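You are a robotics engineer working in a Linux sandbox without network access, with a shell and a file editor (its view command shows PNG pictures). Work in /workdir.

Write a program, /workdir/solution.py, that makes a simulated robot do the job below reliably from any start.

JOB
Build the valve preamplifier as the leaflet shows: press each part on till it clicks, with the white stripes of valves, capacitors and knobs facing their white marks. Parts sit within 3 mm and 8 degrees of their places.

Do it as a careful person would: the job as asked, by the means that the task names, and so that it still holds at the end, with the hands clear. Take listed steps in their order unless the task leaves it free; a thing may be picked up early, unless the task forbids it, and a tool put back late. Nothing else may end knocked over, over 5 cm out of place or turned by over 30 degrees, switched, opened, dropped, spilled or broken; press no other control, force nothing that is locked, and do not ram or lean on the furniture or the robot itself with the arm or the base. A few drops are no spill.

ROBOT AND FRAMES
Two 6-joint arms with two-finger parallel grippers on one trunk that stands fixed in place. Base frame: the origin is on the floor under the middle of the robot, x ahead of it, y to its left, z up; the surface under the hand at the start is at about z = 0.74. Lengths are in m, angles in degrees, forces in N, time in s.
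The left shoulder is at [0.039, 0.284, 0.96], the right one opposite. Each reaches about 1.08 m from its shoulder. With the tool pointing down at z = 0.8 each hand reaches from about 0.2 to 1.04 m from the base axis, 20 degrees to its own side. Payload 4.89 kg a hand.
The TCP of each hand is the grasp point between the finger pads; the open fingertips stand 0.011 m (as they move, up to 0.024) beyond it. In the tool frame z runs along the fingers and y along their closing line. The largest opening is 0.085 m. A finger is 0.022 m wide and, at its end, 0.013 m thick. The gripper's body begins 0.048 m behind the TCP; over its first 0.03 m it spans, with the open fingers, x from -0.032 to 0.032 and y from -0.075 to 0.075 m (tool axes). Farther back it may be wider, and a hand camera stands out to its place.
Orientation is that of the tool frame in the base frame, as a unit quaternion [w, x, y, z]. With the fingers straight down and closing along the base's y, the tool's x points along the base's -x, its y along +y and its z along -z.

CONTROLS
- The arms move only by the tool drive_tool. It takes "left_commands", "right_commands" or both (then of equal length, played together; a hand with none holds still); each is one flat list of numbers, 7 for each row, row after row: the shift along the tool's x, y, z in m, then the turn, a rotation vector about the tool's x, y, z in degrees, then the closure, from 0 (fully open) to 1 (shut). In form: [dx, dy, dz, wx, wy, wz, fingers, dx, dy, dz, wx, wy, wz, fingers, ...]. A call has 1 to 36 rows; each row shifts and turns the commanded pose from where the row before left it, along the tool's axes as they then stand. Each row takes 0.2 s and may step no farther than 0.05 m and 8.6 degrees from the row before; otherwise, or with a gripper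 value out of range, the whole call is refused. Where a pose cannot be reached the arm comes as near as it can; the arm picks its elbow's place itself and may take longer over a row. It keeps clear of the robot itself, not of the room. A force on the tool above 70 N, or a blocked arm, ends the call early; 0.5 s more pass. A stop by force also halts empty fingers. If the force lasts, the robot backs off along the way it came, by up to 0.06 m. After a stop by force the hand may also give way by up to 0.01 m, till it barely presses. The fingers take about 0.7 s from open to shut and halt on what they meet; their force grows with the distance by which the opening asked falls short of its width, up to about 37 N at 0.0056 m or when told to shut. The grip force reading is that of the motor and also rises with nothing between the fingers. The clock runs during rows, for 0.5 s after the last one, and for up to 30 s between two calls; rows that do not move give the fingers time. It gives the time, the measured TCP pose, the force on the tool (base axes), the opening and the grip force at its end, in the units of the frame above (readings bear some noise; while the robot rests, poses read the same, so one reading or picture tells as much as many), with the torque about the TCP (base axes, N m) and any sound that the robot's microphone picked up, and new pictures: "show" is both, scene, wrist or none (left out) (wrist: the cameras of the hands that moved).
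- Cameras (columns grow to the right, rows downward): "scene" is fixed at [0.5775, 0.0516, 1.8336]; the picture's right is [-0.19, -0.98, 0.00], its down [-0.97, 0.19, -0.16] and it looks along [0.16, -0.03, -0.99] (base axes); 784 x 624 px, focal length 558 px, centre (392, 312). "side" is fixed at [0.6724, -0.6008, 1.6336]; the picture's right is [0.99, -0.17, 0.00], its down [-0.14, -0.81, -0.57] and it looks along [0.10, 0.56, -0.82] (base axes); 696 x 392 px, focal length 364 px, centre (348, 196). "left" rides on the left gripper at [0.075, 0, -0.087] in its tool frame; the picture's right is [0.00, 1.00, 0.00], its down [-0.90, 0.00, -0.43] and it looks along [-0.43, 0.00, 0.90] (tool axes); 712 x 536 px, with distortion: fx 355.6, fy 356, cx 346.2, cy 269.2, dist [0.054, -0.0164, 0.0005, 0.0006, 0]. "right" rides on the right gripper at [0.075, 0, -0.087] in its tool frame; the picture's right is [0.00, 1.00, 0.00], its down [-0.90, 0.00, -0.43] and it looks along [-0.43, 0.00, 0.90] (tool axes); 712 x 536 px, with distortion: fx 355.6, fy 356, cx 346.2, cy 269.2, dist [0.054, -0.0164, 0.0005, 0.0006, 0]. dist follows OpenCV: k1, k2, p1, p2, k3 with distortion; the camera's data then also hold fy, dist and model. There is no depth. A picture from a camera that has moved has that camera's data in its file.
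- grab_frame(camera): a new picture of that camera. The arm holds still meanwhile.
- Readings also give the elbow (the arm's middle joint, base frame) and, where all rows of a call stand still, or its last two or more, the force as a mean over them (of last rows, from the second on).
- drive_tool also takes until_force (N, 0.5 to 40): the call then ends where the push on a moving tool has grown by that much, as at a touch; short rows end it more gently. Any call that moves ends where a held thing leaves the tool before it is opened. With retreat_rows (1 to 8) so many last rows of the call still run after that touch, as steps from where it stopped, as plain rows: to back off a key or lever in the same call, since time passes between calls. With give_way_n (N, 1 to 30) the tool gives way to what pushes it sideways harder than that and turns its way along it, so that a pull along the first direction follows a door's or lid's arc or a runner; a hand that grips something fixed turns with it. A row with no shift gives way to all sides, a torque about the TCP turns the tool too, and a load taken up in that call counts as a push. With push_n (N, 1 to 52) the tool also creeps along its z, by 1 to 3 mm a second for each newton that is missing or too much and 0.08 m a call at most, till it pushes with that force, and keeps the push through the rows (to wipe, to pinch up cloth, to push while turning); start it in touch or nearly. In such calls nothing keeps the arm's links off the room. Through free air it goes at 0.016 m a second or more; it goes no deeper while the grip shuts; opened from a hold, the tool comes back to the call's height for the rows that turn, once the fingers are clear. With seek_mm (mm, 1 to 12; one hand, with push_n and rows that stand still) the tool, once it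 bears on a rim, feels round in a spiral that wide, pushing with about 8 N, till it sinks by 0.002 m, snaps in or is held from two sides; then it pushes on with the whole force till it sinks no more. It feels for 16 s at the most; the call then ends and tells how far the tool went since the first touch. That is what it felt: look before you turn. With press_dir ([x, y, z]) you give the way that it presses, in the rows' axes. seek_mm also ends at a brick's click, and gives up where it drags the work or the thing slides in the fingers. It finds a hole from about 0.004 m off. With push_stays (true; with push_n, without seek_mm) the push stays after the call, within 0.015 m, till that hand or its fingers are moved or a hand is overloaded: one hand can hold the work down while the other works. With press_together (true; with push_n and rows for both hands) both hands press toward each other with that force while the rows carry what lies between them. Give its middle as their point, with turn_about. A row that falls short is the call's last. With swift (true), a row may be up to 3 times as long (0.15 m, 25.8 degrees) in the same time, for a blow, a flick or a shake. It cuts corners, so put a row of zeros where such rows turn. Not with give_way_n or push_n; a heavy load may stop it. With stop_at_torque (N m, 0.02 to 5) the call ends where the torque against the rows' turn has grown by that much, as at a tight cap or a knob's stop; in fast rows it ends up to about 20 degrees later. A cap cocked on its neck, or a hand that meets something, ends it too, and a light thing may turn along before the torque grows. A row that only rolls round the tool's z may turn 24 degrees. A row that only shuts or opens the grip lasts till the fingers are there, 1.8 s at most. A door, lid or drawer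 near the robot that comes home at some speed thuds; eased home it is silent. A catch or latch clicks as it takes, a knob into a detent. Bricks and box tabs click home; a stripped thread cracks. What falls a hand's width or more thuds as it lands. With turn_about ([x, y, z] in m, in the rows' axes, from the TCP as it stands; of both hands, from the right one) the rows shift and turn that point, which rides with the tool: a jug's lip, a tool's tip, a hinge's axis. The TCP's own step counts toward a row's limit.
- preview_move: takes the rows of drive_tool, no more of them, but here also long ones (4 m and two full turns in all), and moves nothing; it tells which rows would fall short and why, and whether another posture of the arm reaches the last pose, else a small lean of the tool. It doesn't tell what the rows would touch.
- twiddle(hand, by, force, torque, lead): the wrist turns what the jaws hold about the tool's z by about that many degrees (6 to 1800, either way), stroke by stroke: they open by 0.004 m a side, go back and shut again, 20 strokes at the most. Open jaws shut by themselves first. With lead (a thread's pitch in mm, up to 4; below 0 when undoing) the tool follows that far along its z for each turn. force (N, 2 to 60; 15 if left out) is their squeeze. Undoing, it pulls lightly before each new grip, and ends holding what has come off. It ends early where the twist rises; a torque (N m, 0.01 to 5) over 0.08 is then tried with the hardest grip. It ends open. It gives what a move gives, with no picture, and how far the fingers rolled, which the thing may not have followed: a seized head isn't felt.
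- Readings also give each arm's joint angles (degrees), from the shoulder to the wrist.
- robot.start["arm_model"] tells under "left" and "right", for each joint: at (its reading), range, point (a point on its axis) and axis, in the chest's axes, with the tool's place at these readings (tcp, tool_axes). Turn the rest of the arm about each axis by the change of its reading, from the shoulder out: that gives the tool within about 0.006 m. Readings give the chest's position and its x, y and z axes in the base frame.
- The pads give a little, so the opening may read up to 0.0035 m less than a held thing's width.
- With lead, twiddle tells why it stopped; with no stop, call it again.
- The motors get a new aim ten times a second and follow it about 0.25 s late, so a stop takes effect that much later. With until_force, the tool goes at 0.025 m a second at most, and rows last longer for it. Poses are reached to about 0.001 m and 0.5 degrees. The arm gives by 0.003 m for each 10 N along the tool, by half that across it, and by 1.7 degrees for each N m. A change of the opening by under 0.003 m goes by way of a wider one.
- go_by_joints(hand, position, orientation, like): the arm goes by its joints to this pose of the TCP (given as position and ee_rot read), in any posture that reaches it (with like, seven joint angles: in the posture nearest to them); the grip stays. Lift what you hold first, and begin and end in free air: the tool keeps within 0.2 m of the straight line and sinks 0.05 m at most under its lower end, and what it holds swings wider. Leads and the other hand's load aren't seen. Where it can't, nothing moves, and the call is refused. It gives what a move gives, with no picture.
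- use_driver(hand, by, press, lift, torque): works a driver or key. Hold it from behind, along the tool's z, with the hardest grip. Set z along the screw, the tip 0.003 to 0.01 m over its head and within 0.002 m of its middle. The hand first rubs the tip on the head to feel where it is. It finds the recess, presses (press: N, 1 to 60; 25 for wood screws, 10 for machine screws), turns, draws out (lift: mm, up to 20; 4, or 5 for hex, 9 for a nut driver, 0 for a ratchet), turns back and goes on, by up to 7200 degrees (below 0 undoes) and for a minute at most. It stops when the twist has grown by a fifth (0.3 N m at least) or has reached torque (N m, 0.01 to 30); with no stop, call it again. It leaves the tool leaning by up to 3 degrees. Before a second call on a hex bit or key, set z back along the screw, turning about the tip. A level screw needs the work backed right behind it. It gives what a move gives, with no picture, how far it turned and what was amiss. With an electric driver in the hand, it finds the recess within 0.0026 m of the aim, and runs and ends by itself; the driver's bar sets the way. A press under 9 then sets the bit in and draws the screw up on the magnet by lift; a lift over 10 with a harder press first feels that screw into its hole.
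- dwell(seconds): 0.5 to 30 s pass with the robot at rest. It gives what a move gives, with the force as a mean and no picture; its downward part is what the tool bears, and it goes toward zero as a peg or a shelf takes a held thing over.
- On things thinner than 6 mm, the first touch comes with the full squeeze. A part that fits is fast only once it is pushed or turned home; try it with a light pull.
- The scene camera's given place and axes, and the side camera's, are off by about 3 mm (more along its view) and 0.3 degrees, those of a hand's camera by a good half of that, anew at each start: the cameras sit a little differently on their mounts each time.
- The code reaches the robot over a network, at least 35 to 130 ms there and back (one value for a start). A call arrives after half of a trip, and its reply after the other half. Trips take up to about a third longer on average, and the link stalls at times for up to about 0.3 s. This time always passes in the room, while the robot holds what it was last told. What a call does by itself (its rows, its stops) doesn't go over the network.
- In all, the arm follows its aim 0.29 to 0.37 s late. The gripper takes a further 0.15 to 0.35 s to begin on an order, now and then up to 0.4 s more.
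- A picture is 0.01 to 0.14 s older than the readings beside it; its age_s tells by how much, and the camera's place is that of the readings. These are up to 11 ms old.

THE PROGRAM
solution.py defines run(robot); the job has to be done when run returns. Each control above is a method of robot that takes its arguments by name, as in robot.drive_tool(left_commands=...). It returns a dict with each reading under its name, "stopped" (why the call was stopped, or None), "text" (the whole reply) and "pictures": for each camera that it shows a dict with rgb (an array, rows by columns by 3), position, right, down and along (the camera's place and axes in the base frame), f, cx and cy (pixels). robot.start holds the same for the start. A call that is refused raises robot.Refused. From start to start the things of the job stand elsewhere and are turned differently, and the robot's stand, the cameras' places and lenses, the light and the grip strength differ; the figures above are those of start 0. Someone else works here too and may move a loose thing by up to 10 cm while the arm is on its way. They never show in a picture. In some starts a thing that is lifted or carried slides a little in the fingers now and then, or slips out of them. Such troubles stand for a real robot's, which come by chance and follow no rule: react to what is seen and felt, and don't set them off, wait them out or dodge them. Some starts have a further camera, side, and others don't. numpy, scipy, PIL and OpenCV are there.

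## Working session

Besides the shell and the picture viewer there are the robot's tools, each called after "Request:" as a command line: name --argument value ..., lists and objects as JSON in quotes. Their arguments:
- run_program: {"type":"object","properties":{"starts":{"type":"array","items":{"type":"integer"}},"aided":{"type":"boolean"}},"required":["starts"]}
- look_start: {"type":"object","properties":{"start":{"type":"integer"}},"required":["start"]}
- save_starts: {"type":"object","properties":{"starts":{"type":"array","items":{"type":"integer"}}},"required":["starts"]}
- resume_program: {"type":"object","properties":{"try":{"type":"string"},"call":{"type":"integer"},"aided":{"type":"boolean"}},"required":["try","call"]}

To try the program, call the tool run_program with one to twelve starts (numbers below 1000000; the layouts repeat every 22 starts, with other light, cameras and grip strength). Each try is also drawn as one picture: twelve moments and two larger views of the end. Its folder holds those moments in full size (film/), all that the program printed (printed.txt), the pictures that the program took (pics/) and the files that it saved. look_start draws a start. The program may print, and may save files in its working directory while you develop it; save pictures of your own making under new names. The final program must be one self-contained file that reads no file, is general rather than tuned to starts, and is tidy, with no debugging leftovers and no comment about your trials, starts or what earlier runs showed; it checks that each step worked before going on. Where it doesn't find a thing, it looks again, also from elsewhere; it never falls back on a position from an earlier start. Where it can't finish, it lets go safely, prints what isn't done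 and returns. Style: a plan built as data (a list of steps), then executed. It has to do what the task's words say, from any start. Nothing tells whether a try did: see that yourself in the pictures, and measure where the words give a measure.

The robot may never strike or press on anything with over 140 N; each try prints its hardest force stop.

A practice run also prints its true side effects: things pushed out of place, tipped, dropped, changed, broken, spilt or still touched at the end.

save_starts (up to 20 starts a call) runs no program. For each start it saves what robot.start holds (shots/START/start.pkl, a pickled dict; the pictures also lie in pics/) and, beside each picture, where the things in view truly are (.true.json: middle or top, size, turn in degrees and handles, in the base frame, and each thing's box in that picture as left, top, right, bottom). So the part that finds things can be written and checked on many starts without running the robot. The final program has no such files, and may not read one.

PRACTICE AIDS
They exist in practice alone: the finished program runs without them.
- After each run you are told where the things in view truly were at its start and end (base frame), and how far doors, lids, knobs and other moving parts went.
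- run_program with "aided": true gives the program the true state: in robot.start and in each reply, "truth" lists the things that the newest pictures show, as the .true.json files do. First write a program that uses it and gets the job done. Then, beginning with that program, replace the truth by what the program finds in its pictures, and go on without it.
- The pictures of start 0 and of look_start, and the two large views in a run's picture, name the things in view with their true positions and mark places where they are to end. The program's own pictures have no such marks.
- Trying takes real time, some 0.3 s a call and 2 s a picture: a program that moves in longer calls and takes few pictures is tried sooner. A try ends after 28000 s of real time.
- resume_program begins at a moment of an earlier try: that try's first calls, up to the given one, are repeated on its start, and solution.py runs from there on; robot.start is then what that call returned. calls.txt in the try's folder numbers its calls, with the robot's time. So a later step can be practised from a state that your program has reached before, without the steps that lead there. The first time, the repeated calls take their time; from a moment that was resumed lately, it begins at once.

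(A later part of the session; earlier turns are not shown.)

```bash
cd /workdir; wc -l src/*.py dev/*.py; cat src/s1_head.py src/s2_geometry.py
```

```text
   103 src/s1_head.py
   320 src/s2_geometry.py
   361 src/s3_vision.py
   250 src/s4_finders.py
   149 src/s5_bench.py
   324 src/s6_planner.py
   115 src/s7_arm.py
   269 src/s8_builder.py
    52 dev/ba0.py
     5 dev/build.py
    25 dev/cam.py
    39 dev/colstat.py
    69 dev/debug.py
     6 dev/ed.py
    30 dev/kin.py
    13 dev/lib.py
    16 dev/mont.py
    44 dev/rp.py
    29 dev/t_big.py
    12 dev/t_f.py
    45 dev/t_loc.py
    28 dev/t_parts.py
    50 dev/t_plan.py
    37 dev/t_w.py
    23 dev/x1.py
    25 dev/x2.py
    52 dev/x3.py
    86 dev/x4.py
    61 dev/xch.py
    42 dev/xlib.py
  2680 total
"""Builds the valve preamplifier as its leaflet shows.

PLAN lists the leaflet's steps. For each one the robot finds a loose part, looks at it
closely, plans a grip that suits both the part's place and its seat (by way of a resting
place where no single grip does), carries it over, presses it home and checks the result.

Poses are 4 x 4 matrices; lengths are in m, angles in degrees, forces in N. A part's frame
lies in the middle of its body's underside, with z up its axis and x toward its white stripe
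or label. The chassis's frame lies on the table, with x to its right and y to its back.
"""
import itertools
from dataclasses import dataclass, field, replace
from functools import lru_cache

import cv2
import numpy as np
from scipy.optimize import least_squares
from scipy.spatial.transform import Rotation


# ------------------------------------------------------------------ the kit and the plan

@dataclass(frozen=True)
class Kind:
    name: str
    colour: str
    half: tuple            # half the body's size along x and y
    height: float
    pins: float = 0.0      # how far the pins stand out below the body
    entry: float = 0.0     # height over its seat at which it begins to engage
    grips: tuple = ()      # (height on the axis, depth behind the fingertips, cost)
    is_round: bool = True
    is_marked: bool = True
    second_colour: str = 'grey'


VALVE = Kind('valve', 'dark', (0.015, 0.015), 0.070, 0.011, 0.011,
             ((0.017, 0.009, 0.0), (0.042, 0.015, 0.3), (0.030, 0.004, 1.5)))
SHIELD = Kind('shield', 'copper', (0.0218, 0.0218), 0.068, 0.0, 0.0135,
              ((0.054, 0.014, 0.0), (0.061, 0.008, 0.5), (0.034, 0.010, 1.5)),
              is_marked=False, second_colour='shade')
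INPUT = Kind('green transformer', 'green', (0.0187, 0.0227), 0.058, 0.011, 0.011,
             ((0.037, 0.015, 0.0), (0.048, 0.010, 0.5), (0.029, 0.008, 1.0)), is_round=False, is_marked=False)
OUTPUT = replace(INPUT, name='yellow transformer', colour='yellow')
CAPACITOR = Kind('capacitor', 'blue', (0.0132, 0.0132), 0.042, 0.011, 0.011,
                 ((0.026, 0.015, 0.0), (0.030, 0.008, 0.7), (0.024, 0.003, 1.5), (0.021, 0.0, 2.0)))
BLACK_KNOB = Kind('black knob', 'dark', (0.017, 0.017), 0.020, 0.0, 0.012,
                  ((0.014, 0.009, 0.0), (0.0165, 0.008, 0.3), (0.013, 0.002, 1.5)))
RED_KNOB = replace(BLACK_KNOB, name='red knob', colour='red', half=(0.013, 0.013))
KINDS = (CAPACITOR, INPUT, OUTPUT, RED_KNOB, SHIELD, BLACK_KNOB, VALVE)

CHASSIS = Kind('chassis', 'steel', (0.150, 0.090), 0.055, is_round=False)
BOARD = Kind('board', 'teak', (0.138, 0.068), 0.016, is_round=False)
LEAFLET = Kind('leaflet', 'paper', (0.210, 0.149), 0.004, is_round=False)
LEAFLET_LEAN = 60.0

DECK, SOCKET_TOP = CHASSIS.height, 0.0685
BACK_ROW, MIDDLE_ROW, FRONT_ROW = 0.0521, -0.0039, -0.0557
FRONT, BACK = -90.0, 90.0
BOARD_HOLES = ((-0.1052, 0.036, 0.009), (-0.0348, 0.036, 0.009), (0.0451, 0.036, 0.0145),
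               (-0.1052, -0.036, 0.011), (-0.0348, -0.036, 0.011), (0.0355, -0.036, 0.011),
               (0.1085, -0.036, 0.0145))


@dataclass(frozen=True)
class Step:
    name: str
    kind: Kind
    seat: tuple            # where the part's frame ends, in the chassis's frame
    faces: float           # where its stripe or label then points
    after: str = ''        # a step that this one would make impossible


PLAN = [
    Step('valve V2', VALVE, (0.0, BACK_ROW, SOCKET_TOP), FRONT),
    Step('valve V1', VALVE, (-0.058, BACK_ROW, SOCKET_TOP), FRONT),
    Step('valve V3', VALVE, (0.058, BACK_ROW, SOCKET_TOP), FRONT),
    Step('shield V2', SHIELD, (0.0, BACK_ROW, DECK), FRONT, after='valve V2'),
    Step('shield V1', SHIELD, (-0.058, BACK_ROW, DECK), FRONT, after='valve V1'),
    Step('shield V3', SHIELD, (0.058, BACK_ROW, DECK), FRONT, after='valve V3'),
    Step('transformer INPUT', INPUT, (-0.118, BACK_ROW, SOCKET_TOP), FRONT),
    Step('transformer OUTPUT', OUTPUT, (0.118, BACK_ROW, SOCKET_TOP), FRONT),
    Step('left capacitor', CAPACITOR, (-0.088, MIDDLE_ROW, SOCKET_TOP), FRONT),
    Step('right capacitor', CAPACITOR, (0.088, MIDDLE_ROW, SOCKET_TOP), FRONT),
    Step('knob BASS', RED_KNOB, (-0.040, FRONT_ROW, DECK + 0.002), BACK),
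    Step('knob TREBLE', RED_KNOB, (0.040, FRONT_ROW, DECK + 0.002), BACK),
    Step('knob GAIN', BLACK_KNOB, (-0.112, FRONT_ROW, DECK + 0.002), BACK),
    Step('knob LEVEL', BLACK_KNOB, (0.112, FRONT_ROW, DECK + 0.002), BACK),
]

TABLE = 0.74
CLOSE = 0.30               # a look from nearer than this is good enough to grip by
X, Y, Z = np.eye(3)


class Setback(Exception):
    """Something did not go as planned; the robot takes stock and tries again."""


class Impasse(Exception):
    """Trying again would not help."""


# ------------------------------------------------------------------ poses and solids

def turn(axis, degrees):
    """Rotation matrices about one axis, for one angle or for many."""
    angles = np.radians(np.asarray(degrees, float))
    flat = Rotation.from_rotvec(angles.reshape(-1, 1) * axis).as_matrix()
    return flat.reshape(angles.shape + (3, 3))


def pose_at(position, rotation=np.eye(3)):
    position, rotation = np.asarray(position, float), np.asarray(rotation, float)
    pose = np.zeros(np.broadcast_shapes(position.shape[:-1], rotation.shape[:-2]) + (4, 4))
    pose[..., :3, :3], pose[..., :3, 3], pose[..., 3, 3] = rotation, position, 1.0
    return pose


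def shifted(pose, offset):
    return pose_at(pose[..., :3, 3] + offset, pose[..., :3, :3])


def spun(pose, degrees):
    return pose @ pose_at(np.zeros(3), turn(Z, degrees))


def twisted(pose, twist, pivot):
    """The pose turned about a pivot by twist[3:] (radians) and shifted by twist[:3]."""
    rotation = Rotation.from_rotvec(twist[3:]).as_matrix()
    return pose_at(pivot + twist[:3] - rotation @ pivot, rotation) @ pose


def apply(pose, points):
    return np.asarray(points) @ pose[:3, :3].T + pose[:3, 3]


def local(pose, points):
    return (np.asarray(points) - pose[:3, 3]) @ pose[:3, :3]


def inverse(pose):
    return np.linalg.inv(pose)


def length(vectors):
    return np.sqrt(np.sum(np.square(vectors), axis=-1))


def cross(a, b):
    return a[..., [1, 2, 0]] * b[..., [2, 0, 1]] - a[..., [2, 0, 1]] * b[..., [1, 2, 0]]


def unit(vectors):
    return vectors / (length(vectors)[..., None] + 1e-12)


def radial(degrees):
    angles = np.radians(np.asarray(degrees, float))
    return np.stack([np.cos(angles), np.sin(angles), np.zeros_like(angles)], axis=-1)


def bearing(vectors):
    return np.degrees(np.arctan2(vectors[..., 1], vectors[..., 0]))


def wrapped(degrees):
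    return (degrees + 180.0) % 360.0 - 180.0


def angle_between(a, b):
    return np.degrees(np.arccos(np.clip(np.sum(unit(a) * unit(b), axis=-1), -1.0, 1.0)))


def difference(a, b):
    """Distance and angle between two poses."""
    angle = Rotation.from_matrix(a[:3, :3].T @ b[:3, :3]).magnitude()
    return length(a[:3, 3] - b[:3, 3]), np.degrees(angle)


def ramp(value, low, high):
    return np.clip((value - low) / (high - low), 0.0, 1.0)


class Solid:
    """A box, or a cylinder along its z, from z = low to z = high in the given frame."""

    def __init__(self, frame, half, low, high, is_round=False):
        self.pose = frame @ pose_at([0.0, 0.0, (low + high) / 2])
        self.half = np.array([*half, (high - low) / 2])
        self.is_round = is_round
        self.centre = self.pose[:3, 3]
        self.extent = np.abs(self.pose[:3, :3]) @ self.half

    def distance(self, points):
        inner = np.abs(local(self.pose, points))
        over = inner - self.half
        if self.is_round:
            over = np.stack([length(inner[..., :2]) - self.half[0], over[..., 2]], axis=-1)
        return length(np.maximum(over, 0.0)) + np.minimum(over.max(axis=-1), 0.0)

    def hides(self, eye, points):
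        """Which points lie behind this solid, seen from the eye."""
        start = local(self.pose, eye)
        way = local(self.pose, points) - start + 1e-12
        near, far = (-self.half - start) / way, (self.half - start) / way
        enter, leave = np.minimum(near, far), np.maximum(near, far)
        if self.is_round:
            a, b = np.sum(way[..., :2] ** 2, axis=-1), way[..., :2] @ start[:2]
            root = np.sqrt(np.maximum(b * b - a * (start[:2] @ start[:2] - self.half[0] ** 2), 0.0))
            enter[..., :2], leave[..., :2] = ((-b - root) / a)[..., None], ((-b + root) / a)[..., None]
        enter, leave = enter.max(axis=-1), leave.min(axis=-1)
        return (enter < leave) & (leave > 0.0) & (enter < 1.0 - 0.002 / length(way))

    def corners(self):
        return apply(self.pose, np.array(list(itertools.product((-1, 1), repeat=3))) * self.half)

    def skin(self, spacing):
        """Points spread over the surface."""
        ticks = [np.linspace(-1, 1, int(np.ceil(2 * half / spacing)) + 1) for half in self.half]
        grid = np.array(list(itertools.product(*ticks)))
        grid = grid[np.abs(grid).max(axis=1) == 1]
        if self.is_round:
            grid[:, :2] = unit(grid[:, :2]) * np.abs(grid[:, :2]).max(axis=1, keepdims=True)
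        return apply(self.pose, grid * self.half)


@dataclass(eq=False)
class Thing:
    kind: Kind
    pose: np.ndarray
    seen_from: float = np.inf      # distance of the nearest look at it
    spread: np.ndarray = field(default_factory=lambda: 0.005 ** 2 * np.eye(2))     # covariance of its x and y
    knows_top: bool = False        # which end is its top
    knows_face: bool = False       # which way its stripe points
    blank_sides: list = field(default_factory=list)   # directions from which no stripe showed
    looks: list = field(default_factory=list)         # places from which it was inspected
    setbacks: int = 0

    @property
    def centre(self):
        return apply(self.pose, [0.0, 0.0, self.kind.height / 2])

    @property
    def is_upright(self):
        return self.pose[2, 2] > 0.98

    @property
    def is_known(self):
        return self.seen_from < CLOSE and self.knows_top and self.knows_face

    def is_under(self, point):
        return np.all(np.abs(local(self.pose, point)[:2]) < self.kind.half)

    def forget(self):
        """Doubts all but its rough place."""
        self.seen_from, self.spread = np.inf, 0.005 ** 2 * np.eye(2)
        self.knows_top, self.knows_face, self.blank_sides, self.looks = False, False, [], []

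    def solids(self):
        kind = self.kind
        solids = [Solid(self.pose, kind.half, 0.0, kind.height, kind.is_round)]
        if kind.pins:
            solids.append(Solid(self.pose, (0.008, 0.008), -kind.pins, 0.0, True))
        if kind is CHASSIS:
            halves = {VALVE: (0.0195, 0.0195), INPUT: (0.023, 0.017), OUTPUT: (0.023, 0.017),
                      CAPACITOR: (0.0135, 0.0135), RED_KNOB: (0.004, 0.004), BLACK_KNOB: (0.004, 0.004)}
            solids += [Solid(self.pose @ pose_at([*step.seat[:2], 0.0]), halves[step.kind], DECK,
                             SOCKET_TOP, step.kind.is_round) for step in PLAN if step.kind in halves]
        return solids


def solids_of(things):
    return [solid for thing in things for solid in thing.solids()]


def clearance(points, radii, solids, enough=0.03):
    """For each set of balls (sets x balls x 3), its least distance to the table and the solids."""
    gaps = np.minimum(points[..., 2] - radii - TABLE, enough)
    low, high = (points - radii[:, None]).min(axis=(0, 1)), (points + radii[:, None]).max(axis=(0, 1))
    reach = radii + enough
    x, y, z = (np.ascontiguousarray(points[..., axis]) for axis in range(3))
    for solid in solids:
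        centre, extent = solid.centre, solid.extent
        if np.any(centre + extent + enough < low) or np.any(centre - extent - enough > high):
            continue
        near = np.nonzero((z < centre[2] + extent[2] + reach) & (np.abs(x - centre[0]) < extent[0] + reach)
                          & (np.abs(y - centre[1]) < extent[1] + reach))
        gaps[near] = np.minimum(gaps[near], solid.distance(points[near]) - radii[near[1]])
    return gaps.min(axis=1)


# ------------------------------------------------------------------ the arms and the grippers

SIDES = {'left': 1.0, 'right': -1.0}
UPPER_ARM, FOREARM, WRIST, FLANGE, SIDESTEP = 0.425, 0.392, 0.100, 0.242, 0.134
JOINT_LOW = np.array([-100.0, -60.0, 12.0, -40.0, 22.0, -170.0])
JOINT_HIGH = np.array([60.0, 100.0, 150.0, 255.0, 158.0, 170.0])
FULL_OPENING = 0.0853
CAMERA_SEAT, CAMERA_AXIS = np.array([0.075, 0.0, -0.087]), np.array([-0.4307, 0.0, 0.9025])
DOWNWARD = np.diag([1.0, -1.0, -1.0])


def shoulder(hand):
    return np.array([0.06, 0.42 * SIDES[hand], 0.96])


def parking(hand):
    return pose_at([0.40, 0.50 * SIDES[hand], 1.03], turn(Z, 180.0) @ DOWNWARD)


def own_body(hand):
    """The trunk and the other arm, parked."""
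    return [Solid(np.eye(4), (0.16, 0.22), 0.0, 1.1), Solid(pose_at([0.24, -0.50 * SIDES[hand], 0.0]), (0.27, 0.14), 0.99, 1.6)]


def forward_kinematics(hand, joints):
    """Tool poses for sets of six joint angles, and the corners of the arm from the elbow out."""
    side, joints = SIDES[hand], np.asarray(joints, float)
    swing, lift, bend, pitch, sway, roll = np.moveaxis(joints, -1, 0)
    ahead, across = radial(-side * swing), radial(90.0 - side * swing)

    def mix(degrees, first, second):
        angles = np.radians(degrees)[..., None]
        return np.cos(angles) * first + np.sin(angles) * second

    elbow = shoulder(hand) + UPPER_ARM * mix(lift, Z, ahead)
    forearm_end = elbow + FOREARM * mix(lift + bend, Z, ahead)
    link = mix(lift + bend - pitch + 90.0, Z, ahead)
    knee = forearm_end - side * SIDESTEP * across
    wrist = knee + WRIST * link
    along = mix(sway, -side * across, cross(across, link))
    sideways = mix(-side * roll, -link, cross(link, along))
    rotation = np.stack([sideways, cross(along, sideways), along], axis=-1)
    return pose_at(wrist + FLANGE * along, rotation), np.stack([elbow, forearm_end, knee, wrist], axis=-2)


def inverse_kinematics(hand, poses):
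    """Joint angles with the elbow up and the wrist unflipped; out of reach, the elbow's is zero."""
    side, along = SIDES[hand], poses[..., :3, 2]
    wrist = poses[..., :3, 3] - FLANGE * along - shoulder(hand)
    heading = bearing(wrist) + np.degrees(np.arcsin(np.clip(side * SIDESTEP / length(wrist[..., :2]), -1, 1)))
    ahead, across = radial(heading), radial(heading + 90.0)
    link = unit(cross(along, across))
    end = wrist - WRIST * link
    out, up = np.sum(end * ahead, axis=-1), end[..., 2]
    cosine = (out ** 2 + up ** 2 - UPPER_ARM ** 2 - FOREARM ** 2) / (2 * UPPER_ARM * FOREARM)
    bend = np.arccos(np.clip(cosine, -1.0, 1.0))
    lift = np.arctan2(out, up) - np.arctan2(FOREARM * np.sin(bend), UPPER_ARM + FOREARM * np.cos(bend))
    pitch = lift + bend - np.arctan2(-link[..., 2], np.sum(link * ahead, axis=-1))
    sway = np.radians(angle_between(along, -side * across))
    sideways = poses[..., :3, 0]
    roll = -side * np.arctan2(np.sum(sideways * cross(link, along), axis=-1), -np.sum(sideways * link, axis=-1))
    return np.degrees(np.stack([-side * np.radians(heading), lift, bend, pitch, sway, roll], axis=-1))


def within_limits(joints):
    return np.all((joints >= JOINT_LOW) & (joints <= JOINT_HIGH), axis=-1)


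def fingertip(width):
    """How far the fingertips stand beyond the tool's centre at this opening."""
    return np.sqrt(0.057 ** 2 - (width / 2 - 0.0065) ** 2) - 0.033


def finger_solids(tool, width, tip):
    """Pad, back, knuckle, horn and inner link of both fingers."""
    solids = []
    for side in (-1.0, 1.0):
        for half_x, inner, outer, low, high in ((0.011, 0.0, 0.007, -0.0375, 0.0),
                                                (0.0075, 0.007, 0.0145, -0.038, -0.006),
                                                (0.0165, 0.001, 0.015, -0.051, -0.035),
                                                (0.014, 0.015, 0.033, -0.060, -0.043)):
            frame = tool @ pose_at([0.0, side * (width + inner + outer) / 2, tip])
            solids.append(Solid(frame, (half_x, (outer - inner) / 2), low, high))
        root, end = np.array([0.0, side * 0.014, -0.080]), np.array([0.0, side * (width / 2 + 0.007), tip - 0.047])
        along = unit(end - root)
        frame = tool @ pose_at(root, np.stack([X, cross(along, X), along], axis=1))
        solids.append(Solid(frame, (0.0195, 0.0065), 0.0, length(end - root)))
    return solids


def gripper_solids(tool, width):
    """What of the gripper stands in its own camera's sight."""
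    horns = [Solid(tool @ pose_at([0.0, side * (0.052 + 0.15 * width), 0.0]), (0.016, 0.014), -0.09, -0.03) for side in (-1, 1)]
    return [*finger_solids(tool, width, fingertip(width) + 0.001), *horns, Solid(tool, (0.034, 0.040), -0.075, -0.058)]


@lru_cache(maxsize=None)
def hand_balls(width, tip):
    """Balls that outline the gripper and its camera, in the tool's frame: centres and radii."""
    fingers = finger_solids(np.eye(4), width, tip)
    skin = np.vstack([solid.skin(0.008 if index % 5 < 2 else 0.015) for index, solid in enumerate(fingers)])
    skin = skin[np.min([solid.distance(skin) for solid in fingers], axis=0) > -0.001]
    balls = [(*point, 0.0) for point in skin]
    for side in (-1.0, 1.0):
        balls += [(x, side * (0.070 - 0.0015 * n), -0.041 - 0.012 * n, 0.008)
                  for x in (-0.005, 0.005) for n in range(5)]
        balls += [(x, side * y, -0.060, 0.012) for x in (-0.010, 0.010) for y in (0.006, 0.018)]
        balls += [(x, side * 0.022, -0.080, 0.022) for x in (-0.012, 0.012)]
        balls += [(-0.043, side * 0.004, z, 0.017) for z in (-0.096, -0.112)]
    balls += [(0.0, 0.0, z, 0.041) for z in np.arange(-0.115, -0.29, -0.025)]
    balls += [(0.082, 0.0, -0.101, 0.023), (0.055, 0.0, -0.117, 0.012)]
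    balls = np.array(balls)
    return balls[:, :3], balls[:, 3]


def arm_balls(hand, joints):
    """Balls along the forearm and the wrist, in the base frame: centres and radii."""
    corners = forward_kinematics(hand, joints)[1]
    shares = [(0, share) for share in np.linspace(0.0, 1.0, 7)] + [(1, -0.3), (1, 0.5), (1, 1.0), (2, -0.3), (2, 1.1)]
    centres = [corners[..., n, :] * (1 - share) + corners[..., n + 1, :] * share for n, share in shares]
    return np.stack(centres, axis=-2), np.full(len(shares), 0.055)


def robot_balls(hand, tools, joints, width, tip=None):
    """Balls round the whole arm for each of the tool poses."""
    centres, radii = hand_balls(round(width, 3), round(fingertip(width) if tip is None else tip, 4))
    arm_centres, arm_radii = arm_balls(hand, joints)
    centres = centres @ np.swapaxes(tools[:, :3, :3], 1, 2) + tools[:, None, :3, 3]
    return np.concatenate([centres, arm_centres], axis=1), np.concatenate([radii, arm_radii])
```

```bash
cd /workdir; cat src/s3_vision.py
```

```text
# ------------------------------------------------------------------ pictures

def is_neutral_dark(red, blue, light):
    return (ramp(-light, 0.28, 0.55) * ramp(-red, -0.30, -0.15) * ramp(blue, -0.45, -0.25)
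            * ramp(-blue, -0.55, -0.42) * ramp(red + 0.9 * blue, -0.35, -0.2))


# How like a colour a pixel is, from its log ratios red/green and blue/green and its log
# brightness, each taken against the table's wood.
COLOURS = {
    'blue': lambda red, blue, light: ramp(blue, 0.40, 0.54),
    'green': lambda red, blue, light: ramp(-red - 0.9 * blue, 0.12, 0.26) * ramp(-red, 0.15, 0.3),
    'red': lambda red, blue, light: ramp(red + blue, 0.22, 0.4) * ramp(red, 0.1, 0.25),
    'yellow': lambda red, blue, light: (ramp(-blue - 1.5 * red, 0.1, 0.28) * ramp(-blue, 0.1, 0.25)
                                        * ramp(red, -0.2, -0.1) * ramp(light, -1.5, -1.1)),
    'copper': lambda red, blue, light: ramp(red + 0.12 * blue, 0.17, 0.27) * ramp(-red - blue, -0.25, -0.1),
    'dark': is_neutral_dark,
    'shade': lambda red, blue, light: ramp(-light, 0.35, 0.6),
    'grey': lambda red, blue, light: ramp(blue, 0.15, 0.28) * ramp(-blue, -0.60, -0.48),
    'steel': lambda red, blue, light: ramp(blue, 0.22, 0.29) * ramp(-blue, -0.55, -0.45) * ramp(light, -0.7, -0.45),
    'paper': lambda red, blue, light: ramp(blue, 0.09, 0.14) * ramp(-blue, -0.30, -0.26) * ramp(light, 0.0, 0.1),
    'teak': lambda red, blue, light: ramp(red + 0.6 * blue, 0.035, 0.075) * ramp(-red, -0.35, -0.25),
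    'wood': lambda red, blue, light: ramp(-np.hypot(red, blue), -0.22, -0.12) * ramp(light, -0.65, -0.45),
}


def wood_colour(rgb):
    """The table's colour in a picture (logs of r, g, b) and the share of the picture that shows it."""
    logs = np.log(rgb[::3, ::3].reshape(-1, 3) + 4.0)
    red, blue = logs[:, 0] - logs[:, 1], logs[:, 2] - logs[:, 1]
    wood = (red > 0.12) & (red < 0.42) & (blue > -0.62) & (blue < -0.26) & (logs[:, 1] > np.log(90.0))
    return (np.median(logs[wood], axis=0) if wood.any() else np.log([190.0, 142.0, 96.0])), wood.mean()


class View:
    """One picture and its camera. 'mount' corrects the camera's given pose, in its own axes."""

    def __init__(self, picture, mount=np.zeros(6), wood=None):
        self.rgb = np.asarray(picture['rgb'], np.float32)
        self.size = np.array(self.rgb.shape[1::-1])
        axes = np.stack([picture['right'], picture['down'], picture['along']], axis=1)
        self.given_pose = pose_at(picture['position'], axes)
        self.focal = np.array([picture['f'], picture.get('fy', picture['f'])])
        self.middle = np.array([picture['cx'], picture['cy']]) - 0.5
        self.distortion = np.array(picture.get('dist', np.zeros(5)), float)
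        self.wood = wood_colour(self.rgb)[0] if wood is None else wood
        self.screens = []                                   # solids of the robot that block the sight
        self.usable = np.ones(self.rgb.shape[:2], np.float32)
        self.maps = {}
        self.remount(mount)

    def remount(self, mount):
        self.pose = self.given_pose @ pose_at(mount[:3], Rotation.from_rotvec(mount[3:]).as_matrix())
        self.eye = self.pose[:3, 3]

    def project(self, points):
        inner = local(self.pose, points)
        depth = np.maximum(inner[..., 2], 1e-3)
        x, y = np.clip(inner[..., 0] / depth, -1.6, 1.6), np.clip(inner[..., 1] / depth, -1.6, 1.6)
        k1, k2, p1, p2, k3 = self.distortion
        square = x * x + y * y
        gain = 1 + square * (k1 + square * (k2 + square * k3))
        return self.middle + self.focal * np.stack([x * gain + 2 * p1 * x * y + p2 * (square + 2 * x * x),
                                                    y * gain + 2 * p2 * x * y + p1 * (square + 2 * y * y)], axis=-1)

    def on_level(self, pixels, height):
        """Where the rays through these pixels meet a level plane."""
        flat = (np.reshape(pixels, (-1, 1, 2)) - self.middle) / self.focal
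        flat = cv2.undistortPoints(flat, np.eye(3), self.distortion).reshape(-1, 2)
        rays = np.c_[flat, np.ones(len(flat))] @ self.pose[:3, :3].T
        points = self.eye + rays * ((height - self.eye[2]) / np.minimum(rays[:, 2], -1e-3))[:, None]
        return points.reshape(np.shape(pixels)[:-1] + (3,))

    def scale(self, point):
        """Pixels to the metre at a point."""
        return self.focal[0] / max(local(self.pose, point)[2], 0.03)

    def spread(self, point):
        """How loosely the view fixes a place on a level: the covariance of its x and y."""
        way = unit(point - self.eye)
        ahead = unit(way[:2])
        return (0.004 * length(point - self.eye)) ** 2 * (np.eye(2) + (1.0 / (way[2] ** 6 + 1e-3) - 1.0) * np.outer(ahead, ahead))

    def likeness(self, colour):
        if colour not in self.maps:
            logs = np.log(cv2.GaussianBlur(self.rgb, (0, 0), 0.6) + 4.0) - self.wood.astype(np.float32)
            red, green, blue = np.moveaxis(logs, -1, 0)
            self.maps[colour] = COLOURS[colour](red - green, blue - green, green).astype(np.float32)
        return self.maps[colour]

    def slopes(self):
        """The picture's gradients along columns and rows, as shares of its local brightness."""
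        if 'slopes' not in self.maps:
            smooth = cv2.GaussianBlur(self.rgb, (0, 0), 0.8)
            level = 8.0 * (cv2.GaussianBlur(self.rgb.mean(axis=2), (0, 0), 2.0)[..., None] + 30.0)
            self.maps['slopes'] = [cv2.Sobel(smooth, cv2.CV_32F, *order) / level for order in ((1, 0), (0, 1))]
        return self.maps['slopes']

    def edge_strength(self, pixels, normals):
        along_x, along_y = (sample(slope, pixels) for slope in self.slopes())
        return length(along_x * normals[..., :1] + along_y * normals[..., 1:])

    def sees(self, points, solids=()):
        pixels = self.project(points)
        seen = np.all((pixels > 3) & (pixels < self.size - 4), axis=-1) & (sample(self.usable, pixels) > 0.5)
        middle = points.reshape(-1, 3).mean(axis=0)
        spread, way = length(points - middle).max(), unit(middle - self.eye)
        for solid in (*self.screens, *solids):
            if length(cross(solid.centre - self.eye, way)) < spread + length(solid.half):
                seen &= ~solid.hides(self.eye, points)
        return seen

    def blot(self, mask, points, margin=0):
        """Clears the mask where the hull of these points shows."""
        hull = cv2.convexHull(self.project(points).round().astype(np.int32))
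        cv2.fillConvexPoly(mask, hull, 0)
        if margin:
            cv2.polylines(mask, [hull], True, 0, 2 * int(np.ceil(margin)))


def sample(image, pixels):
    """The image's values at pixel positions, in an array of any shape."""
    flat = np.asarray(pixels, np.float32).reshape(-1, 2)
    grid = np.zeros((len(flat) // 128 + 1, 128, 2), np.float32)
    grid.reshape(-1, 2)[:len(flat)] = flat
    values = cv2.remap(image, grid, None, cv2.INTER_LINEAR, borderMode=cv2.BORDER_REPLICATE)
    return values.reshape((-1,) + image.shape[2:])[:len(flat)].reshape(np.shape(pixels)[:-1] + image.shape[2:])


def square_grid(reach, step):
    ticks = np.arange(-int(reach / step), int(reach / step) + 1) * step
    return np.stack(np.meshgrid(ticks, ticks), axis=-1)


# ------------------------------------------------------------------ the outlines of things

RING = radial(np.arange(0.0, 360.0, 7.5))
VALVE_BASE, VALVE_GLASS = 0.021, 0.014
VALVE_RINGS = ((0.015, VALVE_BASE), (0.012, 0.029), (0.012, 0.055))     # the base's top and the two mica discs


def edge_rows(points, tangents, is_outer):
    """Rows of: a point on an edge, the edge's direction, whether the edge is on the silhouette."""
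    rows = np.empty((len(points), 7))
    rows[:, :3], rows[:, 3:6], rows[:, 6] = points, tangents, is_outer
    return rows


def rim_edges(eye, radius, height, is_end_seen, centre=np.zeros(3)):
    facing = RING @ (eye - centre) > radius
    return edge_rows(centre + RING * radius + height * Z, cross(Z, RING), facing != is_end_seen)[facing | is_end_seen]


def flank_edges(eye, radius, low, high):
    spread = np.degrees(np.arccos(min(radius / length(eye[:2] + 1e-9), 1.0)))
    heights = np.arange(low + 0.002, high - 0.001 if spread > 20.0 else low, 0.002)
    sides = radial(bearing(eye) + np.array([-spread, spread]))
    return edge_rows((radius * sides[:, None] + heights[:, None] * Z).reshape(-1, 3), Z, True)


def box_edges(eye, half, height, rounding, spacing):
    half, middle, rows = np.array([*half, height / 2]), height / 2 * Z, []
    for along, first, second in ((0, 1, 2), (1, 2, 0), (2, 0, 1)):
        tangent = np.eye(3)[along]
        offsets = np.linspace(-1, 1, int(2 * half[along] / spacing) + 1)[:, None] * (half[along] - 0.003) * tangent
        for signs in itertools.product((-1, 1), repeat=2):
            normals = np.eye(3)[[first, second]] * np.array(signs)[:, None]
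            seen, diagonal = normals @ (eye - middle) > half[[first, second]], normals.sum(axis=0)
            if seen.any():
                corner = middle + diagonal * (half - rounding)
                outward = unit(diagonal if seen.all() else cross(tangent, eye - corner))
                rows.append(edge_rows(corner + np.sign(outward @ diagonal) * outward * rounding + offsets,
                                      tangent, not seen.all()))
    return np.vstack(rows)


def valve_edges(eye):
    dome = (VALVE.height - VALVE_GLASS) * Z
    way, distance = unit(eye - dome), length(eye - dome)
    first = unit(cross(way, Z + 1e-3 * X))
    outward = RING[:, :1] * first + RING[:, 1:2] * cross(way, first)
    sine = VALVE_GLASS / distance
    points = dome + VALVE_GLASS * (sine * way + np.sqrt(1 - sine ** 2) * outward)
    crown = edge_rows(points, cross(way, outward), True)[points[:, 2] > dome[2]]
    collars = np.vstack([rim_edges(eye, radius, height, False) for radius, height in VALVE_RINGS])
    collars[:, 6] = False
    body = np.vstack([rim_edges(eye, VALVE.half[0], 0.0, eye[2] < 0.0), collars,
                      flank_edges(eye, VALVE.half[0], 0.0, VALVE_BASE),
                      flank_edges(eye, VALVE_GLASS, VALVE_BASE, dome[2])[::2]])
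    behind = (length(cross(dome + 0.003 * Z - eye, unit(body[:, :3] - eye))) < VALVE_GLASS - 0.003) & (eye[2] > dome[2])
    return np.vstack([crown, body[~behind]])


def edges_of(kind, eye):
    """The edges that a thing shows to an eye, in its own frame."""
    if kind is VALVE:
        return valve_edges(eye)
    if kind is BOARD:
        holes = [edge_rows([x, y, kind.height] + radius * RING[::2], cross(Z, RING[::2]), False) for x, y, radius in BOARD_HOLES]
        return np.vstack([box_edges(eye, kind.half, kind.height, 0.0, 0.008), *holes])
    if not kind.is_round:
        return box_edges(eye, kind.half, kind.height, 0.0015, 0.003 if kind.pins else 0.01)
    radius = kind.half[0]
    return np.vstack([rim_edges(eye, radius, 0.0, eye[2] < 0.0), flank_edges(eye, radius, 0.0, kind.height),
                      rim_edges(eye, radius, kind.height, eye[2] > kind.height)])


class Outline:
    """The edges of a thing at a pose that a view shows."""

    def __init__(self, view, kind, pose, solids=()):
        rows = edges_of(kind, local(pose, view.eye))
        points = apply(pose, rows[:, :3])
        seen = view.sees(points, solids)
        self.share = seen.mean()
        rows, self.points = rows[seen], points[seen]
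        self.pixels = view.project(self.points)
        tangent = unit(view.project(self.points + 1e-4 * rows[:, 3:6] @ pose[:3, :3].T) - self.pixels)
        self.normals = tangent[:, ::-1] * [1.0, -1.0]
        middle = apply(pose, [0.0, 0.0, kind.height / 2])
        self.normals *= np.where(np.sum(self.normals * (self.pixels - view.project(middle)), axis=1) < 0, -1, 1)[:, None]
        self.outer = rows[:, 6] > 0.5
        self.span = 2 * min(*kind.half, 0.02) * view.scale(middle)


def match(view, kind, outline, shifts=np.zeros((1, 2))):
    """How well an outline, shifted in the picture, lies on edges and round the thing's colour (0 to 1)."""
    if outline.outer.sum() < 8:
        return np.zeros(len(shifts))
    pixels = outline.pixels + shifts[:, None]
    edge = ramp(view.edge_strength(pixels, outline.normals), 0.008, 0.05).mean(axis=1)
    offsets = np.array([-max(0.1 * outline.span, 1.2), -0.3 * outline.span, max(0.1 * outline.span, 2.0)])
    rings = pixels[:, outline.outer] + outline.normals[outline.outer] * offsets[:, None, None, None]
    own, second = sample(view.likeness(kind.colour), rings), sample(view.likeness(kind.second_colour), rings[:2])
    inside = np.maximum(own[:2], 0.75 * second).mean(axis=(0, 2)) * ramp(own[:2].mean(axis=(0, 2)), -0.02, 0.08)
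    return 0.45 * edge + 0.55 * np.maximum(inside - 0.7 * own[2].mean(axis=1), 0.0)


def strangeness(offsets, spread):
    """How many standard deviations long level offsets are."""
    return np.sqrt(np.sum((offsets[..., :2] @ np.linalg.inv(spread)) * offsets[..., :2], axis=-1))


def search(view, kind, pose, reach, solids=(), spread=None):
    """The best level shift of a pose within a reach, with its match. With a spread, likely shifts are favoured."""
    outline = Outline(view, kind, pose, solids)
    if outline.share < 0.3:
        return 0.0, pose
    middle = apply(pose, [0.0, 0.0, kind.height / 2])
    span = reach * view.scale(middle)
    shifts = square_grid(span, max(span / (7.0 if spread is None else 14.0), 1.0)).reshape(-1, 2)
    offsets = view.on_level(view.project(middle) + shifts, middle[2]) - middle
    shifts, offsets = (rows[length(offsets) < 1.5 * reach] for rows in (shifts, offsets))
    scores = match(view, kind, outline, shifts)
    if spread is not None:
        scores -= np.minimum(0.006 * strangeness(offsets, spread) ** 2, 0.1)
    return scores.max(), shifted(pose, offsets[scores.argmax()])


LEVEL_FREEDOM = np.diag([0.005, 0.005, 0.0, 0.0, 0.0, 0.1])
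FULL_FREEDOM = np.diag([0.005, 0.005, 0.004, 0.15, 0.15, 0.15])


def snap_to_edges(view, kind, pose, freedom, solids=(), ranges=(4.0, 3.0, 2.0, 1.5, 1.5)):
    """Moves a pose till its outline lies on the picture's edges.

    The columns of 'freedom' are the twists that it may make, each of a likely size.
    """
    start, pivot, amounts = pose, apply(pose, [0.0, 0.0, kind.height / 2]), np.zeros(freedom.shape[1])
    for reach in ranges:
        outline = Outline(view, kind, pose, solids)
        if len(outline.points) < 12:
            break
        offsets, normals = np.arange(-reach - 0.5, reach + 0.6, 0.25), outline.normals[:, None]
        strength = view.edge_strength(outline.pixels[:, None] + offsets[:, None] * normals, normals)
        is_peak = (strength[:, 1:-1] >= strength[:, :-2]) & (strength[:, 1:-1] > strength[:, 2:])
        merit = is_peak * np.sqrt(strength[:, 1:-1]) * np.exp(-0.5 * (offsets[1:-1] / reach) ** 2)
        peak = merit.argmax(axis=1) + 1
        around = np.take_along_axis(strength, np.clip(peak[:, None] + np.arange(-4, 5), 0, len(offsets) - 1), axis=1)
        bulk = np.maximum(around - 0.8 * around[:, 4:5], 1e-9)
        misses = offsets[peak] + 0.25 * (bulk @ np.arange(-4, 5)) / bulk.sum(axis=1)
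        trust = is_peak.any(axis=1) * ramp(around[:, 4], 0.008, 0.05) * np.where(outline.outer, 1.0, 0.5)
        motions = freedom[:3].T[:, None] + cross(freedom[3:].T[:, None], outline.points - pivot)
        jacobian = np.sum((view.project(outline.points + 0.01 * motions) - outline.pixels) * outline.normals, axis=-1).T * 100
        step = np.zeros_like(amounts)
        for _ in range(4):
            weights = trust / (1 + ((misses - jacobian @ step) / (0.3 * reach)) ** 2)
            step = np.linalg.solve(jacobian.T @ (jacobian * weights[:, None]) + np.eye(len(step)),
                                   jacobian.T @ (weights * misses) - amounts)
        amounts += step
        pose = twisted(start, freedom @ amounts, pivot)
    return match(view, kind, Outline(view, kind, pose, solids))[0], pose


# ------------------------------------------------------------------ stripes and ends

def end_verdict(view, kind, pose, solids):
    """Whether the pose has the part's top at the right end: True, False or None."""
    if kind in (VALVE, SHIELD):
        return True
    for height, normal in ((kind.height, Z), (0.0, -Z)) if kind.pins else ():
        points = apply(pose, height * Z + np.pad(square_grid(0.007, 0.00175).reshape(-1, 2), ((0, 0), (0, 1))))
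        seen, facing = view.sees(points, solids), unit(local(pose, view.eye) - height * Z) @ normal
        if seen.mean() > 0.4 and facing > max(0.15, 330.0 / view.scale(points[0])):
            underside = sample(view.likeness('blue' if kind is CAPACITOR else 'dark'), view.project(points[seen])).mean()
            if abs(underside - 0.3) > 0.12:
                return bool(underside > 0.3) == (height == 0.0)
    return None


def pointer_slant(view, kind, pose):
    """The angle between a knob's x and its pointer, which lies nearly along it."""
    along, across = np.linspace(0.42 * kind.half[0], kind.half[0] - 0.0025, 12), np.linspace(-0.003, 0.003, 31)
    points = along[:, None, None] * X + across[:, None] * Y + (kind.height + 0.0004) * Z
    values = sample(view.rgb, view.project(apply(pose, points)))[..., 1]
    weights = np.maximum(values - (0.4 * values.max(axis=1) + 0.6 * np.percentile(values, 25, axis=1))[:, None], 1e-6)
    slope = np.polyfit(along, weights @ across / weights.sum(axis=1), 1, w=weights.sum(axis=1))[0]
    return np.clip(np.degrees(slope), -12.0, 12.0)


def stripe_tracks(view, kind, pose):
    """Where a round part's white mark may show: radii, heights, its width, a picture in which it
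    stands out, and the share of the track that may fail to show it."""
    radius, logs = kind.half[0], np.log(view.rgb + 12.0)
    if kind is VALVE:
        return [(np.full(8, radius + 0.0003), np.linspace(0.003, VALVE_BASE - 0.003, 8), 0.0046, logs[..., 1], 0.34)]
    if kind is CAPACITOR:
        without_gloss = (1.0 - view.likeness('blue')) * (logs[..., 0] - view.wood[0] + 1.2).astype(np.float32)
        side = np.full(8, radius + 0.0007), np.linspace(0.004, kind.height - 0.004, 8), 0.0056, without_gloss, 0.34
        end = radius + np.linspace(-0.0004, 0.0028, 12), np.full(12, kind.height - 0.0007), 0.0056, logs.min(axis=2), 0.85
        return [side, end] if pose[2, 2] > 0.98 else [side]
    return [(np.linspace(0.4 * radius, radius - 0.0015, 8), np.full(8, kind.height + 0.0004), 0.0025, logs[..., 1], 0.34)]


def stripe_angle(view, kind, pose, solids):
    """By how much a round part's pose must spin to face its stripe, or None; and the directions seen to be blank."""
    eye, angles = local(pose, view.eye), np.arange(0.0, 360.0, 1.5)
    blank = np.zeros(len(angles), bool)
    for radii, heights, width, picture, misses in stripe_tracks(view, kind, pose):
        is_on_top = heights[0] == heights[-1]
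        lateral = np.array([-0.5 * width - 0.0016, -0.25 * width, 0.0, 0.25 * width, 0.5 * width + 0.0016])
        around = radial(angles[:, None, None] + np.degrees(lateral / radii[:, None]))
        points = around * radii[:, None, None] + heights[:, None, None] * Z
        facing = np.sum(unit(eye - points) * (Z if is_on_top else around), axis=-1)
        world = apply(pose, points)
        pixels = view.project(world)
        seen = np.all(view.sees(world, solids) & (facing > (0.4 if is_on_top else 0.12)), axis=2)
        seen &= length(pixels[:, :, 3] - pixels[:, :, 1]) > 1.0
        values = sample(picture, pixels)
        contrast = values[..., 1:4].mean(axis=2) - values[..., [0, 4]].max(axis=2)
        count = seen.sum(axis=1)
        ordered = np.sort(np.where(seen, contrast, np.inf), axis=1)
        score = np.where(count >= 3, ordered[np.arange(len(angles)), (misses * count).astype(int)], 0.0)
        peak, offsets = np.argmax(score), np.arange(-12, 13)
        if score[peak] > 0.3:
            weights = np.maximum(score[(peak + offsets) % len(angles)] - 0.3 * score[peak], 0.0)
            angle = angles[peak] + 1.5 * (weights @ offsets) / weights.sum()
            return angle + (0.0 if kind.pins else 0.7 * pointer_slant(view, kind, spun(pose, angle))), []
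        if not is_on_top:
            blank |= (count >= 4) & (np.median(facing[..., 2], axis=1) > 0.3)
    return None, list(radial(angles[blank]) @ pose[:3, :3].T)
```

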